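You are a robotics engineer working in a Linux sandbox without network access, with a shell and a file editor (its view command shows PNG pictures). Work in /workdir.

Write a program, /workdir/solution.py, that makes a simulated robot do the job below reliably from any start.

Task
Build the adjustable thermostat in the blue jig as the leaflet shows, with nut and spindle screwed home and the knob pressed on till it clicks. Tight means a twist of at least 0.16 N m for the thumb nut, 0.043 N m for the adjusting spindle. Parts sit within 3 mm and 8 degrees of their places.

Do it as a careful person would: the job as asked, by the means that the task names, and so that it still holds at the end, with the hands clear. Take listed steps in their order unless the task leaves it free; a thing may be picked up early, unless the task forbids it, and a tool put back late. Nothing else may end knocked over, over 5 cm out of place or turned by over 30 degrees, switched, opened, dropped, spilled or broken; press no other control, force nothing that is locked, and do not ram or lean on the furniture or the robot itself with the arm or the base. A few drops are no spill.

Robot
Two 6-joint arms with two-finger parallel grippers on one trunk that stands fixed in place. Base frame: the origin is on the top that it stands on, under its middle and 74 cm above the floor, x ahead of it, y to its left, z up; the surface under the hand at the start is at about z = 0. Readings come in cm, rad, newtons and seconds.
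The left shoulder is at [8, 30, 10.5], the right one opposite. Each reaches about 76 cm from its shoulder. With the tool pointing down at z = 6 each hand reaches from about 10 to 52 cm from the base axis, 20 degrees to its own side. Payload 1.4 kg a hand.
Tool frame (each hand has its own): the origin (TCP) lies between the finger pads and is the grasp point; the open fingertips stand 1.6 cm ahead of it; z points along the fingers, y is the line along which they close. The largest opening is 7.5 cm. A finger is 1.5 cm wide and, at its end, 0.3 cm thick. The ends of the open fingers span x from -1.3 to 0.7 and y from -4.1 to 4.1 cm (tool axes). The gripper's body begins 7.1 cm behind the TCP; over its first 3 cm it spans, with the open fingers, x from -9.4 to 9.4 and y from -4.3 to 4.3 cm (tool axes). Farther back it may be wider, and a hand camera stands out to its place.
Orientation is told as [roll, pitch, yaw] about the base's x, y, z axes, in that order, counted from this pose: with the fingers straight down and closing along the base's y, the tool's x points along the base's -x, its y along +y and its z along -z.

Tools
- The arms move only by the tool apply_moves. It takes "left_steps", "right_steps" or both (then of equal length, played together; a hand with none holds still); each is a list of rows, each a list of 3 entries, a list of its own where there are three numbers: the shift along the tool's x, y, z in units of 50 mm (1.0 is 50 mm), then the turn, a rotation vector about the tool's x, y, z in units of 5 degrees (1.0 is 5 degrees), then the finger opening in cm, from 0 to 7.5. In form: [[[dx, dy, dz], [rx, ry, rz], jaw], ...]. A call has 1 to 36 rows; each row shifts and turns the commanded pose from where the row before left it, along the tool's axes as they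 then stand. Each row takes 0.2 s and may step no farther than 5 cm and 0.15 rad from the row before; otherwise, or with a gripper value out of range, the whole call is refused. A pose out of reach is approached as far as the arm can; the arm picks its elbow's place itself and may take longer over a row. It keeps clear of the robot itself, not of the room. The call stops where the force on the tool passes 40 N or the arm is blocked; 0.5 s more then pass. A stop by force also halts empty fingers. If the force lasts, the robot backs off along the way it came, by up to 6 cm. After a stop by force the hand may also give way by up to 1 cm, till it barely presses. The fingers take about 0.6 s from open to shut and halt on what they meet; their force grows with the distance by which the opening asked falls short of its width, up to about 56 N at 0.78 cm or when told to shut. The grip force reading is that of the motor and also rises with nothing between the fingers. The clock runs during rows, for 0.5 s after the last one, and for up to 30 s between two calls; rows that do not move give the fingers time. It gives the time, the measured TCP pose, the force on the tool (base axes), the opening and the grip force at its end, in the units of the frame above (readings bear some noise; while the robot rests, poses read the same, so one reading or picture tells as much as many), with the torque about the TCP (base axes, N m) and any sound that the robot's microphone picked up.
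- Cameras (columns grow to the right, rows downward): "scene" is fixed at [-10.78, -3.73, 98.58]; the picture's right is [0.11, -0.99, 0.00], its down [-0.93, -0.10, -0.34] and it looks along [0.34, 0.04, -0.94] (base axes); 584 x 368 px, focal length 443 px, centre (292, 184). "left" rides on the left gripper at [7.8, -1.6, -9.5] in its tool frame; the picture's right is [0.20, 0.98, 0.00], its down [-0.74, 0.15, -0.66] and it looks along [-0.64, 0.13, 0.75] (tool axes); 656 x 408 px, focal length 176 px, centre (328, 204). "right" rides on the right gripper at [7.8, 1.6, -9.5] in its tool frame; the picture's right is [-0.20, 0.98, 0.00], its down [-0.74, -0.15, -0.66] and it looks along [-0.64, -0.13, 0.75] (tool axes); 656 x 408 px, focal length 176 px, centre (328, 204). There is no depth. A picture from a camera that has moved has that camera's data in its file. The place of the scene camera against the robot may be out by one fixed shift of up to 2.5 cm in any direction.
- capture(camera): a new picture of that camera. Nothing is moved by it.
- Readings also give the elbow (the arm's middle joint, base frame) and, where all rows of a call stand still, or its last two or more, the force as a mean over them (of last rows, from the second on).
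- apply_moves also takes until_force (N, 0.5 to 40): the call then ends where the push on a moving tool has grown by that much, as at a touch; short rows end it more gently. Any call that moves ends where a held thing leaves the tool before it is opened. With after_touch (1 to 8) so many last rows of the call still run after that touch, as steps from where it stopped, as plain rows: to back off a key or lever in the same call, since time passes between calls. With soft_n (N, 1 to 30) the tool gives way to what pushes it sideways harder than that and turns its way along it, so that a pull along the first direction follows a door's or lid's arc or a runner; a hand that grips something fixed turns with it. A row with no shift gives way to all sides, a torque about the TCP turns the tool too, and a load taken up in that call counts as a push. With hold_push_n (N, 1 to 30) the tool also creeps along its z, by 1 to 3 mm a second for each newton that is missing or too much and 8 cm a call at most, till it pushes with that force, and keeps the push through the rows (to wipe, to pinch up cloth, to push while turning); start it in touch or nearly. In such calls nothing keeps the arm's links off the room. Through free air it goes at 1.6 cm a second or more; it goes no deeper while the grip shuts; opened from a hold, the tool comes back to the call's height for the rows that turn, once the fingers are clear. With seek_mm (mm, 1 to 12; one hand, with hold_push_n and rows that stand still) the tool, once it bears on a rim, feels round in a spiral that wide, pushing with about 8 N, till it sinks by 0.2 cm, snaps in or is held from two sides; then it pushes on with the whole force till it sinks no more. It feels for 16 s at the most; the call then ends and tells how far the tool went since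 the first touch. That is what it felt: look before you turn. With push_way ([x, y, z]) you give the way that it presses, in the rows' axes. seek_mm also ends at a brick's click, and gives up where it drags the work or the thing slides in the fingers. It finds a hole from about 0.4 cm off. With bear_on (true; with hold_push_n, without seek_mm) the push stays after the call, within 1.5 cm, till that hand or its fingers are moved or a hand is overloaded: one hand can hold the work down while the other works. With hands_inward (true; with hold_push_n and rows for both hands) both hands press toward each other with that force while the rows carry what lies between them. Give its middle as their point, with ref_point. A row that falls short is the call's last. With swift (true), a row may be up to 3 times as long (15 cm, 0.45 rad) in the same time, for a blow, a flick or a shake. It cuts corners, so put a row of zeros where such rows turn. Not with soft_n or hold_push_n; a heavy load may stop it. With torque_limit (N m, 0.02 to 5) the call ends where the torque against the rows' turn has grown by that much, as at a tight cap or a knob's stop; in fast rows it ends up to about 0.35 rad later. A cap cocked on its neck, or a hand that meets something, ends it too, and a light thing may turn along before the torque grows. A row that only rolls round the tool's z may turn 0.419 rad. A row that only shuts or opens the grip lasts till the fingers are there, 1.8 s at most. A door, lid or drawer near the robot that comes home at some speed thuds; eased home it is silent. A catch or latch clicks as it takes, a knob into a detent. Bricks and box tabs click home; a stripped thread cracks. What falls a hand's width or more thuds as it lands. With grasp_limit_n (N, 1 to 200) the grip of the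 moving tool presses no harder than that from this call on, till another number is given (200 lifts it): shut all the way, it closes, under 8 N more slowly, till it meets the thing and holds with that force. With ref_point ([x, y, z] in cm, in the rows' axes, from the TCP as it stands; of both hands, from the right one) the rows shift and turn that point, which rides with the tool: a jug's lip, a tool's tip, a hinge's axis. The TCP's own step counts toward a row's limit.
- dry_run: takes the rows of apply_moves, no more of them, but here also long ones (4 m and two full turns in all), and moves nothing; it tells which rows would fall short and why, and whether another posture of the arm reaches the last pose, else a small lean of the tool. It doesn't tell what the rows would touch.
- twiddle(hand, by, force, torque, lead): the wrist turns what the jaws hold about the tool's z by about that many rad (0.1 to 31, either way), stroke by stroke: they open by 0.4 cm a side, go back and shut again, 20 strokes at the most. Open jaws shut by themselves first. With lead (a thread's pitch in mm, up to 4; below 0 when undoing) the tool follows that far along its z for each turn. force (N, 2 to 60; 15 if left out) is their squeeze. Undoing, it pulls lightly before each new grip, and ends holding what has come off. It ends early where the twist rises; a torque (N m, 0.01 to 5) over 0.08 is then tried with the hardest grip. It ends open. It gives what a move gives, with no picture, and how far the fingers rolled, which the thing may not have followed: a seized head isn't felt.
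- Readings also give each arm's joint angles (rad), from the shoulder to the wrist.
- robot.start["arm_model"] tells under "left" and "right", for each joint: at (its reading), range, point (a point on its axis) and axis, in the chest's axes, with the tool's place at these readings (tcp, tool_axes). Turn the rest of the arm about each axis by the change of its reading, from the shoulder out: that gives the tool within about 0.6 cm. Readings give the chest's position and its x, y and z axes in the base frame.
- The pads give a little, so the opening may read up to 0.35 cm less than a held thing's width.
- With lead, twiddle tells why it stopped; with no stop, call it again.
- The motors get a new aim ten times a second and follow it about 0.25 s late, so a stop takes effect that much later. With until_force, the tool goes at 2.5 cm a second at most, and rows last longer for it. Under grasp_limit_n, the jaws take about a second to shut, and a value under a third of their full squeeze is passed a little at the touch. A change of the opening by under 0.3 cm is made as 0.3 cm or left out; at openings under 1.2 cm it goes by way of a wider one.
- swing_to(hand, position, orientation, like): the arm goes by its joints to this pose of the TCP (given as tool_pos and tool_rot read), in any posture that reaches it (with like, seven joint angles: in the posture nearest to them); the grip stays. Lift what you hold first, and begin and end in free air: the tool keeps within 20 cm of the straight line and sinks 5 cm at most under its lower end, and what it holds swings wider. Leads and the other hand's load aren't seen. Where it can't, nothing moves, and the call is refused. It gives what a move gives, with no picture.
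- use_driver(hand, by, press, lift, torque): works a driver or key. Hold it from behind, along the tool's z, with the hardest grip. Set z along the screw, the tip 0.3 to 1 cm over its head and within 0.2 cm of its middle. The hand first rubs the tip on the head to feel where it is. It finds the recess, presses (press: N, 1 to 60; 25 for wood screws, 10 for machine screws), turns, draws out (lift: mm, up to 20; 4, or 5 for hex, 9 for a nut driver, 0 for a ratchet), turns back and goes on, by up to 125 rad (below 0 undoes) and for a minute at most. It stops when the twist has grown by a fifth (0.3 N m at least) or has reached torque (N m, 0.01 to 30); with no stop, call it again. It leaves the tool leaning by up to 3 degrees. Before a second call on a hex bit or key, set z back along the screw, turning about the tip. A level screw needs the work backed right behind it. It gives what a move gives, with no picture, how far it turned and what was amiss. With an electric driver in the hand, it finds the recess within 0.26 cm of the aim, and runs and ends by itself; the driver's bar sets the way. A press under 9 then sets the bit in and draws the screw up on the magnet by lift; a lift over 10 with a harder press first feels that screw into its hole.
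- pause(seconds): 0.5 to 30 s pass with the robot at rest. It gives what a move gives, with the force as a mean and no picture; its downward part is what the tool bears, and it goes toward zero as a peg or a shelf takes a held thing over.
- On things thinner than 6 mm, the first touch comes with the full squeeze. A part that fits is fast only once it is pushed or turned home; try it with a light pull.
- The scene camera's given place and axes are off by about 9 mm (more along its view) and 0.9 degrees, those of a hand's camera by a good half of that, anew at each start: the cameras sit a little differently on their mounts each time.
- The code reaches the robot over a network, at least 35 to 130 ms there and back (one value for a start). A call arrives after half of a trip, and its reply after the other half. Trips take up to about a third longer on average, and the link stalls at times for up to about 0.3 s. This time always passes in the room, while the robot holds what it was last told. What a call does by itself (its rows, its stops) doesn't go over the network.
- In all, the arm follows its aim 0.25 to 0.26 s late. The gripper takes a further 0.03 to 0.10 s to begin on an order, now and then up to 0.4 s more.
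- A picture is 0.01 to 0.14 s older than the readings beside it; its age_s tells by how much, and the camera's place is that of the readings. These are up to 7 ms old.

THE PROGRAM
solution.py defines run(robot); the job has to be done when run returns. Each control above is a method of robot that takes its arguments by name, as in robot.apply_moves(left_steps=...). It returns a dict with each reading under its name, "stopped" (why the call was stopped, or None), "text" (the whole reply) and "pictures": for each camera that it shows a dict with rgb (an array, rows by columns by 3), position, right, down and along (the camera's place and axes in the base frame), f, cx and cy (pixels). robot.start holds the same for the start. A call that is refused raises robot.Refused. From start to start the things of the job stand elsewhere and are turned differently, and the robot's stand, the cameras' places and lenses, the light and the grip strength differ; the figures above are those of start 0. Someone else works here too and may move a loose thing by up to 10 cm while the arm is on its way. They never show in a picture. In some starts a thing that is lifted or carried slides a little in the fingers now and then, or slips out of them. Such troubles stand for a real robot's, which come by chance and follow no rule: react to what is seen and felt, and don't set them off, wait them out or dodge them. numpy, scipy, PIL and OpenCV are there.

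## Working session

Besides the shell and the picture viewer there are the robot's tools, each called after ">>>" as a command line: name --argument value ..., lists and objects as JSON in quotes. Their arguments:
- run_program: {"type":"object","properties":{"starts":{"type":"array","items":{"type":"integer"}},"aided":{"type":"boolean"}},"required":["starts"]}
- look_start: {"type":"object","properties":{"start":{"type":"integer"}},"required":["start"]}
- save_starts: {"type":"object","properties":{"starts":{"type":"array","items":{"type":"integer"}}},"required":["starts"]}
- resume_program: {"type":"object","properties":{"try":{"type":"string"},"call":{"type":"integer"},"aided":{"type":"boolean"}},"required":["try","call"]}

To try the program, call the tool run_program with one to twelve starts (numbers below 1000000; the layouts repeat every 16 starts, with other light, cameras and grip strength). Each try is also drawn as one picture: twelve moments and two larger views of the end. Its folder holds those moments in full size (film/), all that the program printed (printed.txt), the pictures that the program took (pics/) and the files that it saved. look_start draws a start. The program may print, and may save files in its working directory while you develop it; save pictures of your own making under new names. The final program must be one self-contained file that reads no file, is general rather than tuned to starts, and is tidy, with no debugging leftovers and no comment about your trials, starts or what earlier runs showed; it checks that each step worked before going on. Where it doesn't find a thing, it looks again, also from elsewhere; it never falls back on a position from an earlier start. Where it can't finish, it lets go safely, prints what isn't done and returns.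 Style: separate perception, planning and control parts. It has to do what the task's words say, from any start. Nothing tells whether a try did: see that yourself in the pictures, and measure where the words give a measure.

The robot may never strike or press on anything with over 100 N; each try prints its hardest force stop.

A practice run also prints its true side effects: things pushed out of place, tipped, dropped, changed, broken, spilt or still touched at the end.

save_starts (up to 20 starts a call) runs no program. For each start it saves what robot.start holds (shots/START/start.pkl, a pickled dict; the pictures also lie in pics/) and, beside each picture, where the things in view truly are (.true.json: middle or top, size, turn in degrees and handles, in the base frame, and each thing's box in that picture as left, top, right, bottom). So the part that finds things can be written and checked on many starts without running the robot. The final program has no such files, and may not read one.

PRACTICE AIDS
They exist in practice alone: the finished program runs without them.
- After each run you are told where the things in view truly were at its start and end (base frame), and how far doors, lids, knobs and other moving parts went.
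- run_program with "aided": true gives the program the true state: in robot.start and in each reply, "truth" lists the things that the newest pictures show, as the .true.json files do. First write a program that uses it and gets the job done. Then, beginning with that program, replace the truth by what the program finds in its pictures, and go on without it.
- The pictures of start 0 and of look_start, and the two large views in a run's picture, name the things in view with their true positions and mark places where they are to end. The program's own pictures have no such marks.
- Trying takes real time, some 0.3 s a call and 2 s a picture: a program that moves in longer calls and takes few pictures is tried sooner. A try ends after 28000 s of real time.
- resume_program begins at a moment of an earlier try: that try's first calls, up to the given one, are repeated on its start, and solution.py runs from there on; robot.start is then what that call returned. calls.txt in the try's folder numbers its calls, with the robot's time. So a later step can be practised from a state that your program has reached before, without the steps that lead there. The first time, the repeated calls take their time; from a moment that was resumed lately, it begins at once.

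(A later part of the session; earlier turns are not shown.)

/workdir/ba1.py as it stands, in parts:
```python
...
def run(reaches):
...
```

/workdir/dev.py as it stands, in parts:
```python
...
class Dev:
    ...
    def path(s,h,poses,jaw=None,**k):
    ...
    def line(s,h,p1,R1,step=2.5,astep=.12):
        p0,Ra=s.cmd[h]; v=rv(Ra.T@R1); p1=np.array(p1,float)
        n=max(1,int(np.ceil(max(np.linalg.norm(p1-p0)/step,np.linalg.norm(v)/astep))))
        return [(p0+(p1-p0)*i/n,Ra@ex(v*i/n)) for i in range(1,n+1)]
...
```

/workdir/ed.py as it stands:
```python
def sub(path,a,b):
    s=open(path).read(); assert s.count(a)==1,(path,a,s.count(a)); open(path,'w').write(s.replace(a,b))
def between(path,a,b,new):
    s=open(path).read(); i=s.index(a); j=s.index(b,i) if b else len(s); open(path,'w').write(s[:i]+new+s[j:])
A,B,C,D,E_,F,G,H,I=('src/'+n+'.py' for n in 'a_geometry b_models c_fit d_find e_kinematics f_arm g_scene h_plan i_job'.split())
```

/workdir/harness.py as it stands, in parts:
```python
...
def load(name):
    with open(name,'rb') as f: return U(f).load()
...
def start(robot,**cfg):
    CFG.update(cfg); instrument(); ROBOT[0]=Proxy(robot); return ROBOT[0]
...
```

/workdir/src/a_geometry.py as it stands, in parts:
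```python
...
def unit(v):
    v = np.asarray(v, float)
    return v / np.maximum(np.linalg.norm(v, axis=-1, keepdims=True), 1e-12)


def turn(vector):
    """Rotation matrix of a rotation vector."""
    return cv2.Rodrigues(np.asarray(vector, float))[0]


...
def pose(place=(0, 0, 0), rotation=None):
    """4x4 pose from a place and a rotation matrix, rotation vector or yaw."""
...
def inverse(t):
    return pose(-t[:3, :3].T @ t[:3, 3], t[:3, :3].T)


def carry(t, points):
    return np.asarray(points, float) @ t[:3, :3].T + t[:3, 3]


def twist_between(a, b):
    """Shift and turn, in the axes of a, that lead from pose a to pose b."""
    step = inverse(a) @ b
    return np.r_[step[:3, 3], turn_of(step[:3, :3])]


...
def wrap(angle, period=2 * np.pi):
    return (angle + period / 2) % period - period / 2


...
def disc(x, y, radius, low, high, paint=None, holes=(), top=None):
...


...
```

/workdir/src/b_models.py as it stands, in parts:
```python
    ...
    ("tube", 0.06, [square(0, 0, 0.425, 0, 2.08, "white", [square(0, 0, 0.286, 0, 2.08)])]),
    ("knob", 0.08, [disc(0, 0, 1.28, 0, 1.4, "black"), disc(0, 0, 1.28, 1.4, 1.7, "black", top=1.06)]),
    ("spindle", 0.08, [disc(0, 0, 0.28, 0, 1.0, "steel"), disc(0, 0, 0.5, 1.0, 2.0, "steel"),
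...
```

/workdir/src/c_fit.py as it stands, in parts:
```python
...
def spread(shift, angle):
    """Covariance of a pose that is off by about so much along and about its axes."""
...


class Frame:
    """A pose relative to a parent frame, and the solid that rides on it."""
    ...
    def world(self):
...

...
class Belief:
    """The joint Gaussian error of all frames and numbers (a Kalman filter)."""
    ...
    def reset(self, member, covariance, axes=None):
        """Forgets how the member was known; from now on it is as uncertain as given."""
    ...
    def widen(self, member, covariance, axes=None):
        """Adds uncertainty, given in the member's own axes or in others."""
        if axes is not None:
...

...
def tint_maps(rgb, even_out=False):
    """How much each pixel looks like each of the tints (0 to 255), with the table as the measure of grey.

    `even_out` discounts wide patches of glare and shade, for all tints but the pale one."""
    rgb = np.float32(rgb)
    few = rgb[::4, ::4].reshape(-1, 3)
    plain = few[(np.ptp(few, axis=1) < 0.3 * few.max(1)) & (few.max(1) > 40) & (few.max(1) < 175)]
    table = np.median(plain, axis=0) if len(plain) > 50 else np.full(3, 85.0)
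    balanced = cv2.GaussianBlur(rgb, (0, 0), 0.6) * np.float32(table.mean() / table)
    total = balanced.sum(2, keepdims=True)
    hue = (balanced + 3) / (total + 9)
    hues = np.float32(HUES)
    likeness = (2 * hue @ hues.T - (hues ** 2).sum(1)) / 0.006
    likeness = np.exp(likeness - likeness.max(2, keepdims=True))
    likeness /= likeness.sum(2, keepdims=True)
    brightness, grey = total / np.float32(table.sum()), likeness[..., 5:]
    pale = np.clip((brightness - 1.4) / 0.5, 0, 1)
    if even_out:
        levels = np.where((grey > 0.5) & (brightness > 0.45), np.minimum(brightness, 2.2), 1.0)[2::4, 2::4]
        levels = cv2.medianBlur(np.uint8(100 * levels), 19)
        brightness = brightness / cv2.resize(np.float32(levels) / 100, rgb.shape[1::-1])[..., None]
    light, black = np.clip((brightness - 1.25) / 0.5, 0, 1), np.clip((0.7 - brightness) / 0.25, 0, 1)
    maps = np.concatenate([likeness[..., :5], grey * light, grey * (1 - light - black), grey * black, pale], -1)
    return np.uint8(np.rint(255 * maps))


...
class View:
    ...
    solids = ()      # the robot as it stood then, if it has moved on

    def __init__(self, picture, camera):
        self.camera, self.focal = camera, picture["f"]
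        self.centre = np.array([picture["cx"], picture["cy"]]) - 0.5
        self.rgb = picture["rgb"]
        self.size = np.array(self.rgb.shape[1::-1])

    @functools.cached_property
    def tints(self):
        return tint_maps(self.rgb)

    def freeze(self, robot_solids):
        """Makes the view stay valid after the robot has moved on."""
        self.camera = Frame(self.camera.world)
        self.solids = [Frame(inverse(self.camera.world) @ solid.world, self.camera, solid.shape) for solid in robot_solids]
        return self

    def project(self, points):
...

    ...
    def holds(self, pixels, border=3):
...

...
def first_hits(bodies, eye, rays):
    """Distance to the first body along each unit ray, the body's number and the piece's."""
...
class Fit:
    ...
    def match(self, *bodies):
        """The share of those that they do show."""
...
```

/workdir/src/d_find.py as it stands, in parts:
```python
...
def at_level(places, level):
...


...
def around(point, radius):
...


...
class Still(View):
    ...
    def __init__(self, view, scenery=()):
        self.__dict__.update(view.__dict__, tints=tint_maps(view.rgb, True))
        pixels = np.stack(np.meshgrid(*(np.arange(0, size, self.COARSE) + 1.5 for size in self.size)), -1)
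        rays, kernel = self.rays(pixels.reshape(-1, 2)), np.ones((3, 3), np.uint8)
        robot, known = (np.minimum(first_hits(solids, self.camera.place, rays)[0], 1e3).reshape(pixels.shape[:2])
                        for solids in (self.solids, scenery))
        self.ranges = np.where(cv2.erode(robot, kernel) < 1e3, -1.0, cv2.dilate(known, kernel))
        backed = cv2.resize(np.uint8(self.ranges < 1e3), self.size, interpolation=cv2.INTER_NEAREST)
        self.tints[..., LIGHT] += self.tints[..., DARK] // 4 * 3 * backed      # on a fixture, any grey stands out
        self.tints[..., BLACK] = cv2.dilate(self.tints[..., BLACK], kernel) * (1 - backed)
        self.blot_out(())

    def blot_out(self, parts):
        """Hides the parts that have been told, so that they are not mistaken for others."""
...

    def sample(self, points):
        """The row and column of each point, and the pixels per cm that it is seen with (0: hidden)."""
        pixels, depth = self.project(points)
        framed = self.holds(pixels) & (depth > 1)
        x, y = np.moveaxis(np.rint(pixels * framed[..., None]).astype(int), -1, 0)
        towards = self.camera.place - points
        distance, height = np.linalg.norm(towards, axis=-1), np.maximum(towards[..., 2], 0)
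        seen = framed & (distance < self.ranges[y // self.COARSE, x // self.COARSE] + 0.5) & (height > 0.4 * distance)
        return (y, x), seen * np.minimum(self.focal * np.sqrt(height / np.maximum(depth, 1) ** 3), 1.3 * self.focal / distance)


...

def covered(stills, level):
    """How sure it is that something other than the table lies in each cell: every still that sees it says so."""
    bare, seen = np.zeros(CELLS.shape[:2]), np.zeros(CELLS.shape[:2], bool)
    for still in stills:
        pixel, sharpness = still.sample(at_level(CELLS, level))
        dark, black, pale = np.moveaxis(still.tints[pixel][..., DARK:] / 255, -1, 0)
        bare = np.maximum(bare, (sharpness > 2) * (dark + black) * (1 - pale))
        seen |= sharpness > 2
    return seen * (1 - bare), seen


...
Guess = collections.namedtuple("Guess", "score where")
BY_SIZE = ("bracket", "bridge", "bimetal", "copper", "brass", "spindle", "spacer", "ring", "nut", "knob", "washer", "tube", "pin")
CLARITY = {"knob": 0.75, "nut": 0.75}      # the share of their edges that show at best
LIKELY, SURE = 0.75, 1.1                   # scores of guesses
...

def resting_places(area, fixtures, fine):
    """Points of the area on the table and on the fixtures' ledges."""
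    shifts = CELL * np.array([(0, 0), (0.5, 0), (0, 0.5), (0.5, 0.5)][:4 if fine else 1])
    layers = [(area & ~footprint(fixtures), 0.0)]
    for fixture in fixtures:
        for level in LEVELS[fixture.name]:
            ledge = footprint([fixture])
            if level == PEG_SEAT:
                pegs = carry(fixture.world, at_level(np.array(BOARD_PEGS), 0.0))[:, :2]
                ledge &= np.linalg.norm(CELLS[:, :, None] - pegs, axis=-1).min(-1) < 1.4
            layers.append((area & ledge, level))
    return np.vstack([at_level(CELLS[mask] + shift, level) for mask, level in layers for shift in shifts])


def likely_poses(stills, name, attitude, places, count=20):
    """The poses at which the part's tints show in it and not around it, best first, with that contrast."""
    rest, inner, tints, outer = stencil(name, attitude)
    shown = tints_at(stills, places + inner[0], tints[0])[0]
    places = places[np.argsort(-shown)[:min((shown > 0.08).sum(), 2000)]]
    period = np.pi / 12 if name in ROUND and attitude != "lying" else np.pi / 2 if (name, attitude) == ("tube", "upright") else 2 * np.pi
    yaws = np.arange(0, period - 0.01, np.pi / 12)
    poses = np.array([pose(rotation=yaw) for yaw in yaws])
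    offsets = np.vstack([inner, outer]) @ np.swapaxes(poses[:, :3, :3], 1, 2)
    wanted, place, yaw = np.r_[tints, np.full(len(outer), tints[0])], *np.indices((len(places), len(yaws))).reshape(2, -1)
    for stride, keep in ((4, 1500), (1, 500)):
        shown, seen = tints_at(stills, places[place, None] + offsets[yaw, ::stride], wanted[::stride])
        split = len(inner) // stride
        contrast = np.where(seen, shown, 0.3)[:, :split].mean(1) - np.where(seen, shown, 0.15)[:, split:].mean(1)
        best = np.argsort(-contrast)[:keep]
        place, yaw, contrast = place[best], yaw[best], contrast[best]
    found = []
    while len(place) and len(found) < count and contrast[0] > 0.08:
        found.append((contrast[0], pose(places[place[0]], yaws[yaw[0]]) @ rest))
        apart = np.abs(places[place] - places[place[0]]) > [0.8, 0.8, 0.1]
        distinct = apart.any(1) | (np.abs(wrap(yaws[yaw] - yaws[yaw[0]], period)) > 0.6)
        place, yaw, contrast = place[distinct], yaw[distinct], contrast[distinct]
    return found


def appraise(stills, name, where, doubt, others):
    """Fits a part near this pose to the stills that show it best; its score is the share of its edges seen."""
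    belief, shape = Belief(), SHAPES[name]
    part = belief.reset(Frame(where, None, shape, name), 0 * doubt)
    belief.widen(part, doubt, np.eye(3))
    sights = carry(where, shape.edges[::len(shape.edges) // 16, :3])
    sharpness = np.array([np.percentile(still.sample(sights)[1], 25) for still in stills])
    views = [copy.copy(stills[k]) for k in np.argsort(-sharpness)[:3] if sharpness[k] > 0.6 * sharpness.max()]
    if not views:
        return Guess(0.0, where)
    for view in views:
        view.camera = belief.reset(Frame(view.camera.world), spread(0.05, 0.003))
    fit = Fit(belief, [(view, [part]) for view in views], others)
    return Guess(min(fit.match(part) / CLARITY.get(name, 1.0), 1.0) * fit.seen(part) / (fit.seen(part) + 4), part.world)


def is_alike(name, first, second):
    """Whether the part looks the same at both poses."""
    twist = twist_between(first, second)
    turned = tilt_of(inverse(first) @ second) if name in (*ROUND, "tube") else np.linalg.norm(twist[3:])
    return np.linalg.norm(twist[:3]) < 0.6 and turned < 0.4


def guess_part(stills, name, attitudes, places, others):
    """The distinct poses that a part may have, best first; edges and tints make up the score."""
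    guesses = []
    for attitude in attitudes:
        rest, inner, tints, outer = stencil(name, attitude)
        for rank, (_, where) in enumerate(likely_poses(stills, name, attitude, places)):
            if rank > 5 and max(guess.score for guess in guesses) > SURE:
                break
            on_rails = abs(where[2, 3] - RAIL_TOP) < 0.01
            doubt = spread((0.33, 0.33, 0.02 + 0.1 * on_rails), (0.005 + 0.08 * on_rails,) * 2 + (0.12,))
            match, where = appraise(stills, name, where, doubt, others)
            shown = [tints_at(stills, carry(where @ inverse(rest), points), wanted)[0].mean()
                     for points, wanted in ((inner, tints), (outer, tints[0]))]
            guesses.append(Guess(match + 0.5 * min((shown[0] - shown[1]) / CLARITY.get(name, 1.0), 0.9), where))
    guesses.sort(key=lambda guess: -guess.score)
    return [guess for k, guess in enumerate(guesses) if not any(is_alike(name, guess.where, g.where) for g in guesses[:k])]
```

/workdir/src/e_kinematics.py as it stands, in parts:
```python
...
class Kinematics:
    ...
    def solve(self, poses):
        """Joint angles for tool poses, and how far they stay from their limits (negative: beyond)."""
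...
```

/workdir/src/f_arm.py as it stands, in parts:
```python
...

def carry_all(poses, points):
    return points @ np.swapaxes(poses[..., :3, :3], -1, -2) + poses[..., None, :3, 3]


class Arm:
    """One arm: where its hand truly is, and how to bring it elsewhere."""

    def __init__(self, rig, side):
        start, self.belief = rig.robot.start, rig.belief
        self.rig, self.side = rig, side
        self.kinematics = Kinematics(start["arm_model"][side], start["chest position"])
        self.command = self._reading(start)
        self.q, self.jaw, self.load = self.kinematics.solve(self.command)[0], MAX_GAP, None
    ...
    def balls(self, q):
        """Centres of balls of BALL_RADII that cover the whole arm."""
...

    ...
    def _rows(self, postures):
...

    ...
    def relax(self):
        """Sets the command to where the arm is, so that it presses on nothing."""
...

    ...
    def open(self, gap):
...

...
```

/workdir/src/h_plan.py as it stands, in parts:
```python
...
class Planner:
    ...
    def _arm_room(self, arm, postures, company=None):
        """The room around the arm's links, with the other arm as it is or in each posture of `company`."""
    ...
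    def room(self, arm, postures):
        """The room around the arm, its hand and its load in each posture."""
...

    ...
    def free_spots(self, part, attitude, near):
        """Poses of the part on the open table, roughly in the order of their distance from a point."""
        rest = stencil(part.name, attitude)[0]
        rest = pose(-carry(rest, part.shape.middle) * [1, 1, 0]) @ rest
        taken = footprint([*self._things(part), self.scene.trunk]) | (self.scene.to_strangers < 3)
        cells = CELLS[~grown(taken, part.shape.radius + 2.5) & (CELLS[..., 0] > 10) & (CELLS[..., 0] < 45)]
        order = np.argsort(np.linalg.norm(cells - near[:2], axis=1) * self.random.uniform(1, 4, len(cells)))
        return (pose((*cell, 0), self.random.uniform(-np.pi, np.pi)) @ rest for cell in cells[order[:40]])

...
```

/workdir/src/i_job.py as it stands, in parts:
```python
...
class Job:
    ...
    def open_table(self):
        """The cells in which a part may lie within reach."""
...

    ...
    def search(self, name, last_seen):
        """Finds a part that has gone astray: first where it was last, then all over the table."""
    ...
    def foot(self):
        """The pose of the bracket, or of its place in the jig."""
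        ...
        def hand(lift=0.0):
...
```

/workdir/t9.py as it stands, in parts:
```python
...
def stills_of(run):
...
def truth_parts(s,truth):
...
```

```bash
cd /workdir && ./py - <<'EOF'
from ed import *
sub(B,'''("knob", 0.08, [disc(0, 0, 1.28, 0, 1.4, "black"), disc(0, 0, 1.28, 1.4, 1.7, "black", top=1.06)]),''',
 '''("knob", 0.08, [disc(0, 0, 1.28, 0, 1.4, "black"), disc(0, 0, 1.28, 1.4, 1.7, "table", top=1.06)]),      # its top shines''')
sub(C,"np.minimum(brightness, 2.2), 1.0)[2::4, 2::4]","np.minimum(brightness, 1.7), 1.0)[2::4, 2::4]")
sub(C,"cv2.medianBlur(np.uint8(100 * levels), 19)","cv2.medianBlur(np.uint8(100 * levels), 25)")
sub(C,"np.clip((0.7 - brightness) / 0.25, 0, 1)","np.clip((0.55 - brightness) / 0.25, 0, 1)")
between(D,"    def sample(self, points):","def covered(",'''    def sample(self, points, facing=UP):
        """The row and column of points on a surface, and the pixels per cm that each is seen with (0: hidden)."""
        pixels, depth = self.project(points)
        framed = self.holds(pixels) & (depth > 1)
        x, y = np.moveaxis(np.rint(pixels * framed[..., None]).astype(int), -1, 0)
        towards = self.camera.place - points
        distance, height = np.linalg.norm(towards, axis=-1), np.maximum((towards * facing).sum(-1), 0)
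        seen = framed & (distance < self.ranges[y // self.COARSE, x // self.COARSE] + 0.5) & (height > 0.4 * distance)
        return (y, x), seen * np.minimum(self.focal * np.sqrt(height / np.maximum(depth, 1) ** 3), 1.3 * self.focal / distance)


def tints_at(stills, points, tints=slice(None), facing=UP):
    """The tints that the stills show at these points, the sharpest counting most, and where they show any."""
    total, weights = 0, 0
    for still in stills:
        pixel, sharpness = still.sample(points, facing)
        weight = np.minimum(sharpness, 10.0) ** 3
        shown = still.tints[(*pixel, tints)]
        total, weights = total + (shown.T * (weight * still.untold[pixel]).T).T, weights + weight
    return (total.T / np.maximum(255 * weights.T, 1e-6)).T, weights > 0


''')
sub(D,"        self.tints[..., BLACK] = cv2.dilate(self.tints[..., BLACK], kernel) * (1 - backed)\n","        self.tints[..., BLACK] = cv2.dilate(self.tints[..., BLACK], kernel)\n")
between(D,"@functools.cache\ndef stencil","def resting_places",'''class Stencil:
    """Points on a part at rest over the origin and around it, the way they face, and the part's tints."""
    INNER = 24

    def __init__(self, name, attitude):
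        shape, step, random = SHAPES[name], 0.05, np.random.default_rng(0)
        rest = pose(rotation=ATTITUDES[attitude])
        corners = carry(rest, np.vstack([shape.edges[:, :3], np.zeros(3)]))
        low, high = corners.min(0), corners.max(0)
        places = np.stack(np.meshgrid(*(np.arange(low[k] - 1, high[k] + 1, step) for k in (0, 1))), -1)
        eye = np.array([0, 0, 500.0])
        rays = unit(at_level(places, 0.0).reshape(-1, 3) - eye)
        distance, _, piece = first_hits([Frame(rest, None, shape)], eye, rays)
        solid = np.isfinite(distance).reshape(places.shape[:2])
        depth, gap = (cv2.distanceTransform(np.uint8(mask), cv2.DIST_L2, 5).ravel() * step for mask in (solid, ~solid))
        inner = np.r_[depth.argmax(), random.choice(np.flatnonzero(depth > min(0.1, 0.6 * depth.max())), self.INNER - 1)]
        outer = random.choice(np.flatnonzero((gap > 0.35) & (gap < 0.6)), 20)
        tops = eye + rays[inner] * distance[inner, None]
        origin = np.r_[tops[0, :2], low[2]]
        self.rest, self.probes = pose(-origin) @ rest, 1
        self.points = np.vstack([tops, at_level(places.reshape(-1, 2)[outer], np.median(tops[:, 2]))]) - origin
        self.facing = np.tile(UP, (len(self.points), 1))
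        self.tints = np.array([TINT_OF.get(shape.pieces[k].paint, BLACK) for k in piece[np.r_[inner, 20 * [inner[0]]]]])
        if name == "knob" and attitude != "lying":
            self._use_wall(shape.box[1, 0])

    def _use_wall(self, radius):
        """For a round part whose ends shine like the table."""
        count, inner = np.arange(len(self.points)), np.arange(len(self.points)) < self.INNER
        outward = np.c_[np.cos(2.4 * count), np.sin(2.4 * count), 0 * count]
        self.points = np.where(inner[:, None], radius * outward + np.outer(0.5 + count % 3 / 4, UP), (radius + 0.6) * outward)
        self.facing, self.probes = np.where(inner[:, None], outward, unit(outward + UP)), 5

    def contrast(self, stills, poses, stride=1):
        """How much more the part's tints show in it than around it, with the stencil at each of these poses."""
        points, facing = carry_all(poses, self.points[::stride]), self.facing[::stride] @ np.swapaxes(poses[:, :3, :3], 1, 2)
        shown, seen = tints_at(stills, points, self.tints[::stride], facing)
        inner, outer = (((shown * seen)[:, some].sum(1) + guess) / (seen[:, some].sum(1) + 1)
                        for some, guess in ((slice(self.INNER // stride), 0.2), (slice(self.INNER // stride, None), 0.2)))
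        return inner - outer


stencil = functools.cache(Stencil)


''')
between(D,"def likely_poses","def is_alike",'''def likely_poses(stills, name, attitude, places, count=20):
    """The poses at which the part's tints show in it and not around it, best first."""
    pattern = stencil(name, attitude)
    probes = slice(pattern.probes)
    shown = tints_at(stills, places[:, None] + pattern.points[probes], pattern.tints[probes], pattern.facing[probes])[0].max(1)
    places = places[np.argsort(-shown)[:min((shown > 0.08).sum(), 2000 * pattern.probes)]]
    period = 2 * np.pi if attitude == "lying" else np.pi / 12 if name in ROUND else np.pi / 2 if name == "tube" else 2 * np.pi
    yaws = np.arange(0, period - 0.01, np.pi / 12)
    place, yaw = np.indices((len(places), len(yaws))).reshape(2, -1)
    poses = np.array([pose(rotation=angle) for angle in yaws])[yaw]
    poses[:, :3, 3], yaws = places[place], yaws[yaw]
    for stride, keep in ((4, 1500), (1, 500)):
        contrast = pattern.contrast(stills, poses, stride)
        best = np.argsort(-contrast)[:min(keep, (contrast > 0.08).sum())]
        poses, yaws = poses[best], yaws[best]
    found = []
    while len(poses) and len(found) < count:
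        found.append(poses[0] @ pattern.rest)
        apart = np.abs(poses[:, :3, 3] - poses[0, :3, 3]) > [0.8, 0.8, 0.1]
        distinct = apart.any(1) | (np.abs(wrap(yaws - yaws[0], period)) > 0.6)
        poses, yaws = poses[distinct], yaws[distinct]
    return found


def appraise(stills, name, attitude, where, others):
    """Fits a part near this pose to the stills that show it best; edges and tints make up the score."""
    belief, pattern = Belief(), stencil(name, attitude)
    on_rails = abs(carry(where, carry(inverse(pattern.rest), np.zeros(3)))[2] - RAIL_TOP) < 0.01
    part = belief.reset(Frame(where, None, SHAPES[name], name), spread(0.0, 0.0))
    belief.widen(part, spread((0.33, 0.33, 0.02 + 0.1 * on_rails), (0.005 + 0.08 * on_rails,) * 2 + (0.12,)), np.eye(3))
    laid, inner = where @ inverse(pattern.rest), slice(pattern.INNER)
    sharpness = np.array([np.minimum(still.sample(carry(laid, pattern.points[inner]), pattern.facing[inner])[1], 12).mean()
                          for still in stills])
    views = [copy.copy(stills[k]) for k in np.argsort(-sharpness)[:4] if sharpness[k] > 0.55 * sharpness.max()]
    if not views:
        return Guess(0.0, where)
    for view in views:
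        view.camera = belief.reset(Frame(view.camera.world), spread(0.05, 0.003))
    fit = Fit(belief, [(view, [part]) for view in views], others)
    edges = min(fit.match(part) / CLARITY.get(name, 1.0), 1.0) * fit.seen(part) / (fit.seen(part) + 4)
    return Guess(edges + 0.5 * min(pattern.contrast(stills, (part.world @ inverse(pattern.rest))[None])[0], 0.85), part.world)


''')
between(D,"def guess_part",None,'''def guess_part(stills, name, attitudes, places, others):
    """The distinct poses that a part may have, best first."""
    guesses = []
    for attitude in attitudes:
        for rank, where in enumerate(likely_poses(stills, name, attitude, places)):
            if rank > 5 and max(guess.score for guess in guesses) > SURE:
                break
            guesses.append(appraise(stills, name, attitude, where, others))
    guesses.sort(key=lambda guess: -guess.score)
    return [guess for k, guess in enumerate(guesses) if not any(is_alike(name, guess.where, g.where) for g in guesses[:k])]
''')
s=open(F).read(); i=s.index('def carry_all'); j=s.index('class Arm:'); ca=s[i:j]; open(F,'w').write(s[:i]+s[j:])
sub(A,"def twist_between(a, b):",ca+"def twist_between(a, b):")
sub(H,"stencil(part.name, attitude)[0]","stencil(part.name, attitude).rest")
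EOF
cat > t12.py <<'EOF'
from t9 import *
import g_scene
def one(run,names=None):
    s,stills,truth=stills_of(run); tp=truth_parts(s,truth); s.parts=[]
    job=Job.__new__(Job); job.scene=s; job.rig=s.rig
    area=job.open_table()&around(s.fixtures['jig'].place-(0,8,0),40.0); line=[]; t=time.time()
    for name in sorted([st.name for st in STEPS],key=BY_SIZE.index):
        if names and name not in names:
            p=next(p for p in tp if p.name==name and not hasattr(p,'used')); p.used=1; s.parts.append(p); continue
        for x in stills: x.blot_out(s.parts)
        places=resting_places(area,list(s.fixtures.values()),SHAPES[name].radius<2)
        g=guess_part(stills,name,['lying' if name=='spindle' else 'upright'],places,s.things+s.leaflets)
        def ok(w): return any(p.name==name and np.linalg.norm(carry(w,p.shape.middle)-p.middle)<.9 and (name in ROUND+('tube',) and name!='spindle' or np.linalg.norm((carry(w,[1,0,1])-carry(p.world,[1,0,1]) if name!='spindle' else w[:3,3]-p.place))<1.3) for p in tp)
        tr=max([x.score for x in g if ok(x.where)],default=0); fa=max([x.score for x in g if not ok(x.where)],default=0)
        line.append(f"{name[:4]} {tr:.2f}/{fa:.2f}"+('!' if tr<fa+.1 or tr<1.05 else ''))
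        if g: s.parts.append(Frame(g[0].where,None,SHAPES[name],name))
    print(run[5:],f'{time.time()-t:.0f}s',' '.join(line),flush=True)
if __name__=='__main__':
    import multiprocessing as mp
    runs=[r for r in sorted(glob.glob('runs/'+sys.argv[1])) if os.path.exists(r+'/stills.pkl')]
    with mp.Pool(2) as p: p.starmap(one,[(r,sys.argv[2:]) for r in runs],1)
EOF
./py t12.py '02[12]_start*'
```

```text
021_start12 19s brac 1.38/1.18 brid 1.33/1.15 bime 1.38/0.80 copp 1.26/0.93 bras 1.41/1.18 spin 1.29/0.98 spac 1.30/0.78 spac 1.27/0.78 spac 1.27/0.78 ring 1.28/0.19 nut 1.19/0.89 knob 1.40/0.84 wash 1.35/0.57 tube 1.16/0.27 pin 1.30/0.38
021_start2 21s brac 1.29/1.13 brid 1.35/1.16 bime 1.37/0.89 copp 1.29/1.05 bras 1.38/1.20 spin 1.28/0.90 spac 1.21/1.01 spac 1.20/1.01 spac 1.19/1.01 ring 1.12/0.11 nut 1.40/0.86 knob 1.41/0.97 wash 1.05/0.86 tube 1.35/0.63 pin 1.37/0.88
022_start1 16s brac 1.25/0.97 brid 1.37/1.22 bime 1.38/1.01 copp 1.31/1.09 bras 1.41/1.22 spin 1.06/0.96 spac 1.37/1.02 spac 1.30/1.02 spac 1.27/1.02 ring 1.23/0.19 nut 1.20/0.90 knob 1.40/0.99 wash 1.29/0.91 tube 1.26/0.99 pin 1.27/0.91
022_start0 19s brac 1.11/0.98 brid 1.32/1.19 bime 1.39/1.03 copp 1.27/1.00 bras 1.40/1.17 spin 1.31/1.00 spac 1.33/0.94 spac 1.31/0.94 spac 1.29/0.94 ring 1.25/1.02 nut 1.40/0.78 knob 1.40/0.78 wash 1.33/0.79 tube 1.24/0.36 pin 1.29/0.82
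022_start14 14s brac 1.20/0.88 brid 1.30/1.13 bime 1.34/0.81 copp 1.32/1.04 bras 1.38/1.14 spin 0.00/1.17! spac 1.27/0.85 spac 1.23/0.92 spac 1.22/0.92 ring 1.19/0.76 nut 1.31/0.92 knob 1.16/0.93 wash 1.19/0.84 tube 1.19/0.67 pin 1.25/0.77
022_start12 16s brac 1.31/1.22! brid 1.33/1.13 bime 1.37/0.83 copp 1.30/0.98 bras 1.41/1.20 spin 1.28/0.97 spac 1.26/0.95 spac 1.25/0.95 spac 1.24/0.95 ring 1.23/0.86 nut 1.21/0.87 knob 1.40/0.92 wash 1.40/0.66 tube 1.21/0.40 pin 1.19/0.64
022_start15 13s brac 1.24/1.13 brid 1.31/1.18 bime 1.30/1.06 copp 1.27/0.96 bras 1.31/0.71 spin 1.25/0.94 spac 1.29/0.98 spac 1.23/1.08 spac 1.20/1.08 ring 1.31/0.72 nut 1.30/0.96 knob 1.40/1.02 wash 1.33/1.10 tube 1.29/0.62 pin 1.29/0.79
022_start3 13s brac 1.19/1.10! brid 1.33/1.15 bime 1.29/0.97 copp 1.29/0.90 bras 1.37/1.16 spin 1.13/0.98 spac 1.25/0.82 spac 1.21/0.82 spac 1.19/0.83 ring 1.24/0.75 nut 1.27/0.79 knob 1.38/1.04 wash 1.30/0.70 tube 1.25/0.49 pin 1.13/0.69
```

```bash
cd /workdir && ./py - <<'EOF'
from ed import *
sub('t12.py',"        if g: s.parts","""        for x in g:
            if not ok(x.where) and x.score>.95:
                m=carry(x.where,SHAPES[name].middle); p=min(tp,key=lambda p:np.linalg.norm(p.middle-m)); 
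                if p.name!=name or name=='spindle' or np.linalg.norm(p.middle-m)>2: extra.append(f'{name} {x.score:.2f} at {m.round(1)} near {p.name} {np.linalg.norm(p.middle-m):.1f}'+(f' axis {x.where[:3,2]@p.world[:3,2]:.1f}' if name=='spindle' else '')); break
        if g: s.parts""")
sub('t12.py',"line=[];","line=[]; extra=[];")
sub('t12.py',"' '.join(line),flush","' '.join(line) if not os.environ.get('X') else ' | '.join(extra),flush")
EOF
X=1 ./py t12.py '02[12]_start*'
```

```text
021_start12 19s spindle 0.98 at [14.3 -5.8  0.9] near spindle 0.4 axis -1.0
021_start2 21s spacer 1.01 at [44.1 -7.3  0.3] near spindle 11.3 | spacer 1.01 at [44.1 -7.3  0.3] near spindle 11.3 | spacer 1.01 at [44.1 -7.3  0.3] near spindle 11.3 | knob 0.97 at [ 20.8 -35.9   0.9] near nut 13.8
022_start1 19s spindle 0.96 at [ 32.9 -33.1   0.9] near spindle 0.4 axis -1.0 | spacer 1.02 at [ 54.2 -23.8   0.3] near knob 13.9 | spacer 1.02 at [ 54.2 -23.8   0.3] near knob 13.9 | spacer 1.02 at [ 54.2 -23.8   0.3] near knob 13.9 | knob 0.99 at [ 38.  -40.8   0.9] near spindle 9.4 | tube 0.99 at [ 53.6 -24.2   1. ] near knob 13.1
022_start0 22s spindle 1.00 at [38.3  6.6  0.9] near spindle 0.0 axis -1.0
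022_start14 16s spindle 1.17 at [ 40.6 -20.9   0.9] near spindle 0.2 axis 0.0
022_start12 18s spindle 0.97 at [14.4 -5.8  0.9] near spindle 0.4 axis -1.0 | spacer 0.95 at [ 46.  -25.5   0.3] near knob 12.5 | spacer 0.95 at [ 46.  -25.5   0.3] near knob 12.5 | spacer 0.95 at [ 46.  -25.5   0.3] near knob 12.5
022_start15 15s bridge 0.97 at [ 50.5 -31.5   0.4] near pin 14.9 | spacer 1.08 at [ 48.7 -30.9   0.3] near pin 13.2 | spacer 1.08 at [ 48.7 -30.9   0.3] near pin 13.2 | nut 0.96 at [ 32.6 -51.6   0.6] near nut 11.2 | knob 1.02 at [ 20.3 -51.7   0.9] near nut 10.8 | washer 1.10 at [ 48.3 -31.2   0.1] near pin 13.2
022_start3 15s bracket 1.10 at [34.8 25.8  2.6] near bridge 0.9 | spindle 0.98 at [32.5 15.2  0.9] near spindle 0.2 axis -1.0 | knob 1.04 at [ 19.5 -42.    0.9] near nut 18.7
```

```bash
cd /workdir && cat src/e_kinematics.py && grep -m3 -n "TEXT" runs/022_start9/log.txt | cut -c1-300; ./py - <<'EOF'
from harness import *
job,calls,truth=load('runs/022_start3/ck_r1010.pkl')
a=job.rig.arms[1]; print(a.kinematics.range.T, a.kinematics.points[0]); print(a.q, a.hand.world, a.camera.place)
b=a.balls(a.q); print(np.c_[b,BALL_RADII]); print(job.planner._arm_room(a,a.q[None]))
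job,calls,truth=load('runs/022_start3/ck_r220.pkl')
a=job.rig.arms[1]; print(a.q,a.hand.place,job.planner.room(a,a.q[None]),job.planner._arm_room(a,a.q[None]),job.planner.room(a,PARKED[None]),job.rig.arms[0].q,job.rig.arms[0].hand.place)
EOF
grep -B25 -m1 "SEATED bracket" runs/022_start3/log.txt | grep -E "route|viewpoint|settle" | cut -c1-160 | tail -5;  grep -E "route|viewpoint|transfer" runs/022_start3/log.txt | grep -A8 "transfer bracket" | head -9 | cut -c1-200
```

```text
from c_fit import *
# =============================================================================
# Control: an arm's kinematics
# =============================================================================

def turns_about(axis, angles):
    """Rotation matrices about one axis, for an array of angles."""
    cross = np.cross(np.eye(3), axis)
    angles = np.asarray(angles)[..., None, None]
    return np.eye(3) + np.sin(angles) * cross + (1 - np.cos(angles)) * (cross @ cross)


class Kinematics:
    """Base yaw, three parallel pitch joints, wrist bend and wrist roll; all methods take arrays."""
    JOINTS = [0, 1, 3, 4, 5, 6]

    def __init__(self, model, chest):
        self.at, self.range, points, axes = (np.array(model[key], float)[self.JOINTS]
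                                             for key in ("at", "range", "point", "axis"))
        self.points, self.axes = points + chest, unit(axes)
        self.tool = pose(np.add(model["tcp"], chest), Rotation.from_matrix(np.transpose(model["tool_axes"])).as_matrix())
        straight = self.at + np.arcsin(self.axes[5] @ self.axes[1]) * np.eye(6)[4]
        self.points, self.axes = self.joints(straight)
        self.tool, self.at = self.tool_pose(straight), straight
        self.wrist = self.points[5] + self.axes[5] * ((self.points[4] - self.points[5]) @ self.axes[5])

    def links(self, q):
        """How each link is displaced from the reference posture."""
        q = np.asarray(q, float)
        result, total = [], np.eye(4)
        for j in range(6):
            step = np.zeros(q.shape[:-1] + (4, 4))
            step[..., :3, :3] = turns_about(self.axes[j], q[..., j] - self.at[j])
            step[..., :3, 3], step[..., 3, 3] = self.points[j] - step[..., :3, :3] @ self.points[j], 1
            total = total @ step
            result.append(total)
        return np.stack(result, -3)

    def tool_pose(self, q):
        return self.links(q)[..., 5, :, :] @ self.tool

    def joints(self, q):
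        """A point on each joint's axis, and the axes."""
        links = self.links(q)
        turned = [np.einsum("...jab,jb->...ja", links[..., :3, :3], v) for v in (self.points, self.axes)]
        return turned[0] + links[..., :3, 3], turned[1]

    def jacobian(self, q, point):
        """Shift of a point on the tool, and its turn, for each joint's turn (base axes)."""
        points, axes = self.joints(q)
        return np.c_[np.cross(axes, point - points), axes].T

    def solve(self, poses):
        """Joint angles for tool poses, and how far they stay from their limits (negative: beyond)."""
        displaced = poses @ inverse(self.tool)
        wrist = displaced[..., :3, :3] @ self.wrist + displaced[..., :3, 3] - self.points[0]
        outward = np.cross(self.axes[1], UP)
        yaw = np.arctan2(wrist @ np.cross(self.axes[0], outward), wrist @ outward)
        back = turns_about(self.axes[0], -yaw)
        basis = self.axes[[4, 1, 5]]
        m = basis @ back @ displaced[..., :3, :3] @ basis.T
        pitch = np.arctan2(m[..., 0, 2], m[..., 2, 2])
        bend, roll = np.arcsin(np.clip(-m[..., 1, 2], -1, 1)), np.arctan2(m[..., 1, 0], m[..., 1, 1])
        flat = UP + 1j * outward
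        shoulder, elbow, knuckle = self.points[1:4] @ flat
        aim = ((back @ wrist[..., None])[..., 0] + self.points[0]) @ flat - shoulder
        aim = aim + np.exp(1j * pitch) * (knuckle - self.wrist @ flat)
        upper, lower = elbow - shoulder, knuckle - elbow
        cosine = (np.abs(aim) ** 2 - abs(upper) ** 2 - abs(lower) ** 2) / (2 * abs(upper * lower))
        fold = np.arccos(np.clip(cosine, -1, 1)) - np.angle(lower / upper)
        lift = np.angle(aim / (upper + np.exp(1j * fold) * lower))
        q = self.at + np.stack([yaw, lift, fold, pitch - lift - fold, bend, roll], -1)
        margin = np.minimum(q - self.range[:, 0], self.range[:, 1] - q).min(-1)
        return q, np.minimum(margin, 0.93 - np.abs(cosine))
17:[58 72s] TEXT apply_moves None ['left hand out of reach, approached as far as the arm can: row 12 (row 12: joint 4 at its end (1 is at the shoulder); short by 0.9 cm and 0.035 rad)', "left joints allow a turn about the tool's z of: [0.0, 0.0]"] ['left hand out of reach, approached as far as the a
[[-2.58 -1.54  0.03 -1.54  0.03 -2.06]
 [ 3.02  2.06  3.05  1.54  3.11  2.06]] [  5.99 -30.     6.41]
[ 0.92 -0.54  2.53  1.14  1.57 -0.71] [[  0.    -1.    -0.    14.08]
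 [ -1.    -0.    -0.   -23.97]
 [  0.     0.    -1.     4.67]
 [  0.     0.     0.     1.  ]] [ 12.31 -31.56  13.92]
[[ 14.16 -24.02   4.65   2.6 ]
 [ 14.17 -22.82   7.15   2.7 ]
 [ 14.17 -21.01   9.64   3.4 ]
 [ 12.18 -19.61  12.65   4.  ]
 [ 16.18 -19.61  12.64   4.  ]
 [ 14.2  -19.6   17.14   4.3 ]
 [ 14.21 -19.6   21.24   4.3 ]
 [ 14.21 -32.41  15.06   2.8 ]
 [ 14.21 -27.    17.65   1.8 ]
 [ 16.52 -16.28  21.46   5.2 ]
 [ 14.04 -19.5   28.8    4.  ]
 [ 11.01 -23.45  29.66   4.  ]
 [  7.99 -27.39  30.53   4.  ]
 [  4.96 -31.34  31.39   4.  ]
 [  1.94 -35.28  32.25   4.  ]
 [ -1.09 -39.23  33.11   4.  ]
 [  0.57 -37.06  28.59   4.8 ]
 [  2.23 -34.9   24.07   4.8 ]
 [  3.89 -32.74  19.55   4.8 ]
 [  5.55 -30.58  15.02   4.8 ]
 [  7.21 -28.41  10.5    4.8 ]
 [  5.99 -30.     6.41   7.  ]
 [  5.99 -30.     2.41   7.  ]]
[0.68]
[1.2  0.53 1.36 1.11 1.89 1.16] [22.74  8.26  6.47] [0.42] [2.6] [2.8] [ 0.48  0.3   1.67  1.03  1.1  -0.88] [35.63  9.4   8.1 ]
[194 279s] viewpoint left 0.5s [22.39  6.14  2.76] [11.33 14.02 10.29]
[204 291s]   settle True 6 [0.9 2.0 -23.0|-19 9 -14] -> [-0.1 0.2 -0.6|11 11 -1]
[210 296s]   settle False 4 [0.2 0.1 -5.6|14 13 0] -> [0.1 -0.3 -1.1|17 20 1]
[215 300s]   settle False 2 [-1.1 -0.1 -3.3|-0 -0 -0] -> [-1.1 -0.2 -0.6|7 1 11]
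[217 301s]   settle False 2 [-2.5 -0.3 -4.9|7 1 11] -> [-0.5 -0.6 -1.8|14 8 -2]
[160 250s] transfer bracket [ 41.08 -24.75  -0.01] 0.5s 1.81 right contact [-2.1   0.72  1.71] toolz [ 0.3   0.17 -0.94] toolx [-0.81 -0.48 -0.34] [-0.94  0.01 -0.34]
[161 251s] route left 1 1.1s [42.7 30.  28.8]
[166 258s] route right 1 0.1s [ 40.1 -22.9   7.2]
[190 274s] route right 2 0.2s [22.4  8.3  7.8]
[194 279s] route left 1 0.1s [35.6  9.3  8.2]
[194 279s] viewpoint left 0.5s [22.39  6.14  2.76] [11.33 14.02 10.29]
[220 304s] transfer bimetal [21.13 27.66  1.4 ] 0.4s 1.45 left contact [ 2.02  0.   -0.24] toolz [ 0.05 -0.   -1.  ] toolx [-0.02  1.   -0.  ] [ 0.01  1.   -0.  ]
[220 307s] route right 0 3.2s [ 42.9 -30.1  27.1]
[220 310s] route right 0 2.9s [ 42.9 -30.1  27.1]
```

```bash
cd /workdir && cat > solution.py <<'EOF'
import sys; sys.path.insert(0,'/workdir')
from harness import *
import re
def run(robot):
    job=Job(robot); rng=np.random.default_rng(0); out=[]
    for arm in job.rig.arms: arm.relax()
    def dry(arm,ps): return robot.dry_run(**{arm.side+'_steps':arm._rows(ps)})['text']
    arm=job.rig.arms[1]; lim=arm.kinematics.range
    for j,side in itertools.product(range(6),(0,1)):
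        base=np.array([0,-.3,1.6,.6,1.57,0.]); 
        if j==1 and side==1: continue
        a=base.copy(); a[j]=lim[j,side]+(.16 if side==0 else -.16); b=base.copy(); b[j]=lim[j,side]
        ps=np.vstack([np.linspace(arm.q,base,5)[1:],np.linspace(base,a,15)[1:],np.linspace(a,b,17)[1:]])
        print(j,side,dry(arm,ps)[:260])
    for arm in job.rig.arms:
      n=0
      while n<350:
        r=rng.uniform(3,16); a=rng.uniform(-2.2,2.2); c=arm.foot.place if n%3 else np.zeros(3)
        h=pose(c+[r*np.cos(a),r*np.sin(a),rng.uniform(1.5,14)],turn(rng.normal(0,.35,3)*[1,1,0])@turn(UP*rng.uniform(-np.pi,np.pi))@TOOL_DOWN)
        q,m=arm.kinematics.solve(h)
        if m<.1: continue
        mid=q.copy(); mid[1:4]=[0.1,1.5,1.2]
        if not n%3: mid[0]=q[0]*.3
        ps=np.vstack([np.linspace(arm.q,mid,7)[1:],mid+(q-mid)*(1-np.linspace(1,0,31)[1:,None]**1.6)])
        try: t=dry(arm,ps)
        except robot.Refused: continue
        n+=1; out.append((arm.side,ps,t))
    pickle.dump((robot.start['arm_model'],robot.start['chest position'],out),open('dry.pkl','wb'))
EOF
```

```text
(no output)
```

>>> run_program --starts '[3]' --aided true

```text
start 3: the program ran to its end; ended at 80 s after 713 calls; force stops 0; side effects: none; picture: runs/023_start3/film.png
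truly, at the start (base frame, cm): thermostat bracket middle [41.6, -24.5, 2.1], turned -58.0 degrees; bimetal strip middle [20.9, 25.6, 1.8], turned -88.0 degrees; ceramic spacer middle [20.5, -9.6, 2.7], turned -90.0 degrees; copper contact blade middle [24.6, 26.8, 1.6], turned -86.0 degrees; ceramic spacer middle [27.2, -14.2, 1.9], turned -75.0 degrees; brass contact blade middle [28.2, 26.5, 1.4], turned -90.0 degrees; ceramic spacer middle [20.5, -18.4, 2.7], turned -90.0 degrees; steel bridge middle [34.3, 25.9, 1.8], turned -85.0 degrees; washer middle [25.3, -9.6, 2.5], turned -90.0 degrees; red stop ring middle [25.3, -18.4, 2.6], turned -90.0 degrees; thumb nut middle [14.4, -24.2, 0.6], turned 17.0 degrees; adjusting spindle middle [32.3, 15.4, 0.9], turned 85.0 degrees; black knob middle [9.4, 13.3, 0.9], turned 143.0 degrees; stiff-lead thermostat middle [32.6, -36.2, 4.7], turned -84.0 degrees; stiff-lead thermostat middle [32.6, -42.3, 4.7], turned -103.0 degrees; stiff-lead thermostat middle [26.4, -36.1, 4.7], turned -77.0 degrees
truly, at the end (base frame, cm): thermostat bracket middle [41.6, -24.5, 2.1], turned -58.0 degrees; bimetal strip middle [20.9, 25.6, 1.8], turned -88.0 degrees; ceramic spacer middle [20.5, -9.6, 2.7], turned -90.0 degrees; copper contact blade middle [24.6, 26.8, 1.6], turned -86.0 degrees; ceramic spacer middle [27.2, -14.2, 1.9], turned -75.0 degrees; brass contact blade middle [28.2, 26.5, 1.4], turned -90.0 degrees; ceramic spacer middle [20.5, -18.4, 2.7], turned -90.0 degrees; steel bridge middle [34.3, 25.9, 1.8], turned -85.0 degrees; washer middle [25.3, -9.6, 2.5], turned -90.0 degrees; red stop ring middle [25.3, -18.4, 2.6], turned -90.0 degrees; thumb nut middle [14.4, -24.2, 0.6], turned 17.0 degrees; adjusting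 spindle middle [32.3, 15.4, 0.9], turned 85.0 degrees; black knob middle [9.4, 13.3, 0.9], turned 143.0 degrees; stiff-lead thermostat middle [32.6, -36.2, 4.7], turned -84.0 degrees; stiff-lead thermostat middle [32.6, -42.3, 4.7], turned -103.0 degrees; stiff-lead thermostat middle [26.4, -36.1, 4.7], turned -77.0 degrees
0 0 every row is in reach
0 1 right hand would fall short: row 13, 14, 15, 16, 17, 18, 19, 20, 21, 22, 23, 24, 25, 26, 27, 28, 29, 30, 31, 32, 33, 34 (row 13: the arm would meet the robot's body; short by 1.0 cm and 0.035 rad; another posture of the arm reaches the last pose)
1 0 every row is in reach
2 0 every row is in reach
2 1 right hand would fall short: row 15, 16, 17, 18, 19, 20, 21, 22, 23, 24, 25, 26, 27, 28, 29, 30, 31, 32, 33, 34 (row 15: the arm would meet the robot's body; short by 2.6 cm and 0.052 rad; no clear posture reaches the last pose from here)
3 0 every row is in reach
3 1 every row is in reach
4 0 every row is in reach
4 1 every row is in reach
5 0 every row is in reach
5 1 every row is in reach
```

```bash
cd /workdir && cat > t13.py <<'EOF'
from harness import *
import re
model,chest,out=pickle.load(open('runs/023_start3/dry.pkl','rb'))
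job,_,_=load('runs/022_start3/ck_0.pkl')
arms={a.side:a for a in job.rig.arms}
for a in arms.values(): a.faults.local=np.zeros(18)
print(collections.Counter(re.sub(r'[\d.]+','',t.split('(')[1].split(';')[0]) if 'short' in t else 'ok' for _,_,t in out))
pos,neg=[],[]
for side,ps,t in out:
    k=len(ps)
    if 'short' in t:
        k=int(re.search(r'row (\d+)',t).group(1))-1
        if 'body' in t.split('(')[1].split(';')[0] and k>6: pos.append((side,ps[k],ps[k-1]))
    neg+=[(side,p) for p in ps[6:k]]
def feats(side,q):
    a=arms[side]; b=a.balls(q); h=slice(len(HAND_BALLS)+1)
    own=np.linalg.norm(b[...,h,None,:]-b[...,None,OWN_BASE,:],axis=-1)-BALL_RADII[h,None]-BALL_RADII[OWN_BASE]
    trunk=np.linalg.norm(b[...,:2],axis=-1)-BALL_RADII-4
    return own,trunk
if __name__=='__main__':
  print(len(pos),len(neg))
  c=collections.defaultdict(list)
  for side,q,q0 in pos:
    own,tr=feats(side,q)
    if own.min()<tr.min(): c[np.unravel_index(own.argmin(),own.shape)].append(own.min())
    else: c[('t',tr.argmin())].append(tr.min())
  for k,v in sorted(c.items(),key=str): print([str(x) for x in k],len(v),np.percentile(v,[0,25,50,75,100]).round(1))
  n=np.array([min(f.min() for f in feats(s,q)) for s,q in neg[::5]]); print('neg',np.percentile(n,[0,1,5,10,25,50]).round(1))
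EOF
./py t13.py
```

```text
Counter({"row : the arm would meet the robot's body": 479, 'ok': 220, 'row : the arm would meet the other arm': 1})
408 14952
['t', '0'] 13 [-4.5 -3.7 -1.6 -0.1  0.1]
['t', '10'] 4 [-5.8 -4.2 -3.6 -3.2 -2.5]
['t', '11'] 11 [-7.2 -6.2 -5.4 -3.1 -2. ]
['t', '12'] 7 [-6.  -5.7 -4.7 -4.2 -2.9]
['t', '13'] 4 [-6.8 -4.7 -3.3 -2.1 -0.7]
['t', '3'] 21 [-5.7 -3.3 -2.3 -1.9  0.6]
['t', '4'] 20 [-5.5 -3.2 -1.7 -0.8  1.9]
['t', '6'] 12 [-7.8 -5.7 -4.8 -4.  -2.6]
['t', '7'] 21 [-5.9 -5.2 -3.8 -2.   1.7]
['t', '8'] 3 [-4.8 -2.8 -0.8 -0.8 -0.7]
['t', '9'] 40 [-8.6 -5.8 -4.9 -4.   2.8]
['0', '4'] 8 [-0.2  0.9  1.4  1.5  1.6]
['0', '5'] 43 [-2.4 -0.4  0.6  1.2  4.6]
['0', '6'] 8 [-3.  -0.1  0.7  2.5  5.3]
['1', '4'] 1 [1.6 1.6 1.6 1.6 1.6]
['3', '4'] 50 [-0.2  0.6  1.3  2.   3.6]
['3', '5'] 1 [4.2 4.2 4.2 4.2 4.2]
['4', '4'] 39 [0.1 0.6 1.4 2.4 4.2]
['4', '5'] 3 [0.3 2.3 4.3 4.3 4.3]
['7', '2'] 21 [-3.9 -1.9 -1.7 -0.1  1.7]
['7', '3'] 61 [-4.2 -3.1 -1.9 -0.8  4.9]
['7', '4'] 15 [-3.2 -2.5 -1.   0.1  2.9]
['7', '5'] 2 [-0.8 -0.8 -0.7 -0.6 -0.6]
neg [-7.5 -4.5 -2.2 -0.5  2.3  6.2]
```

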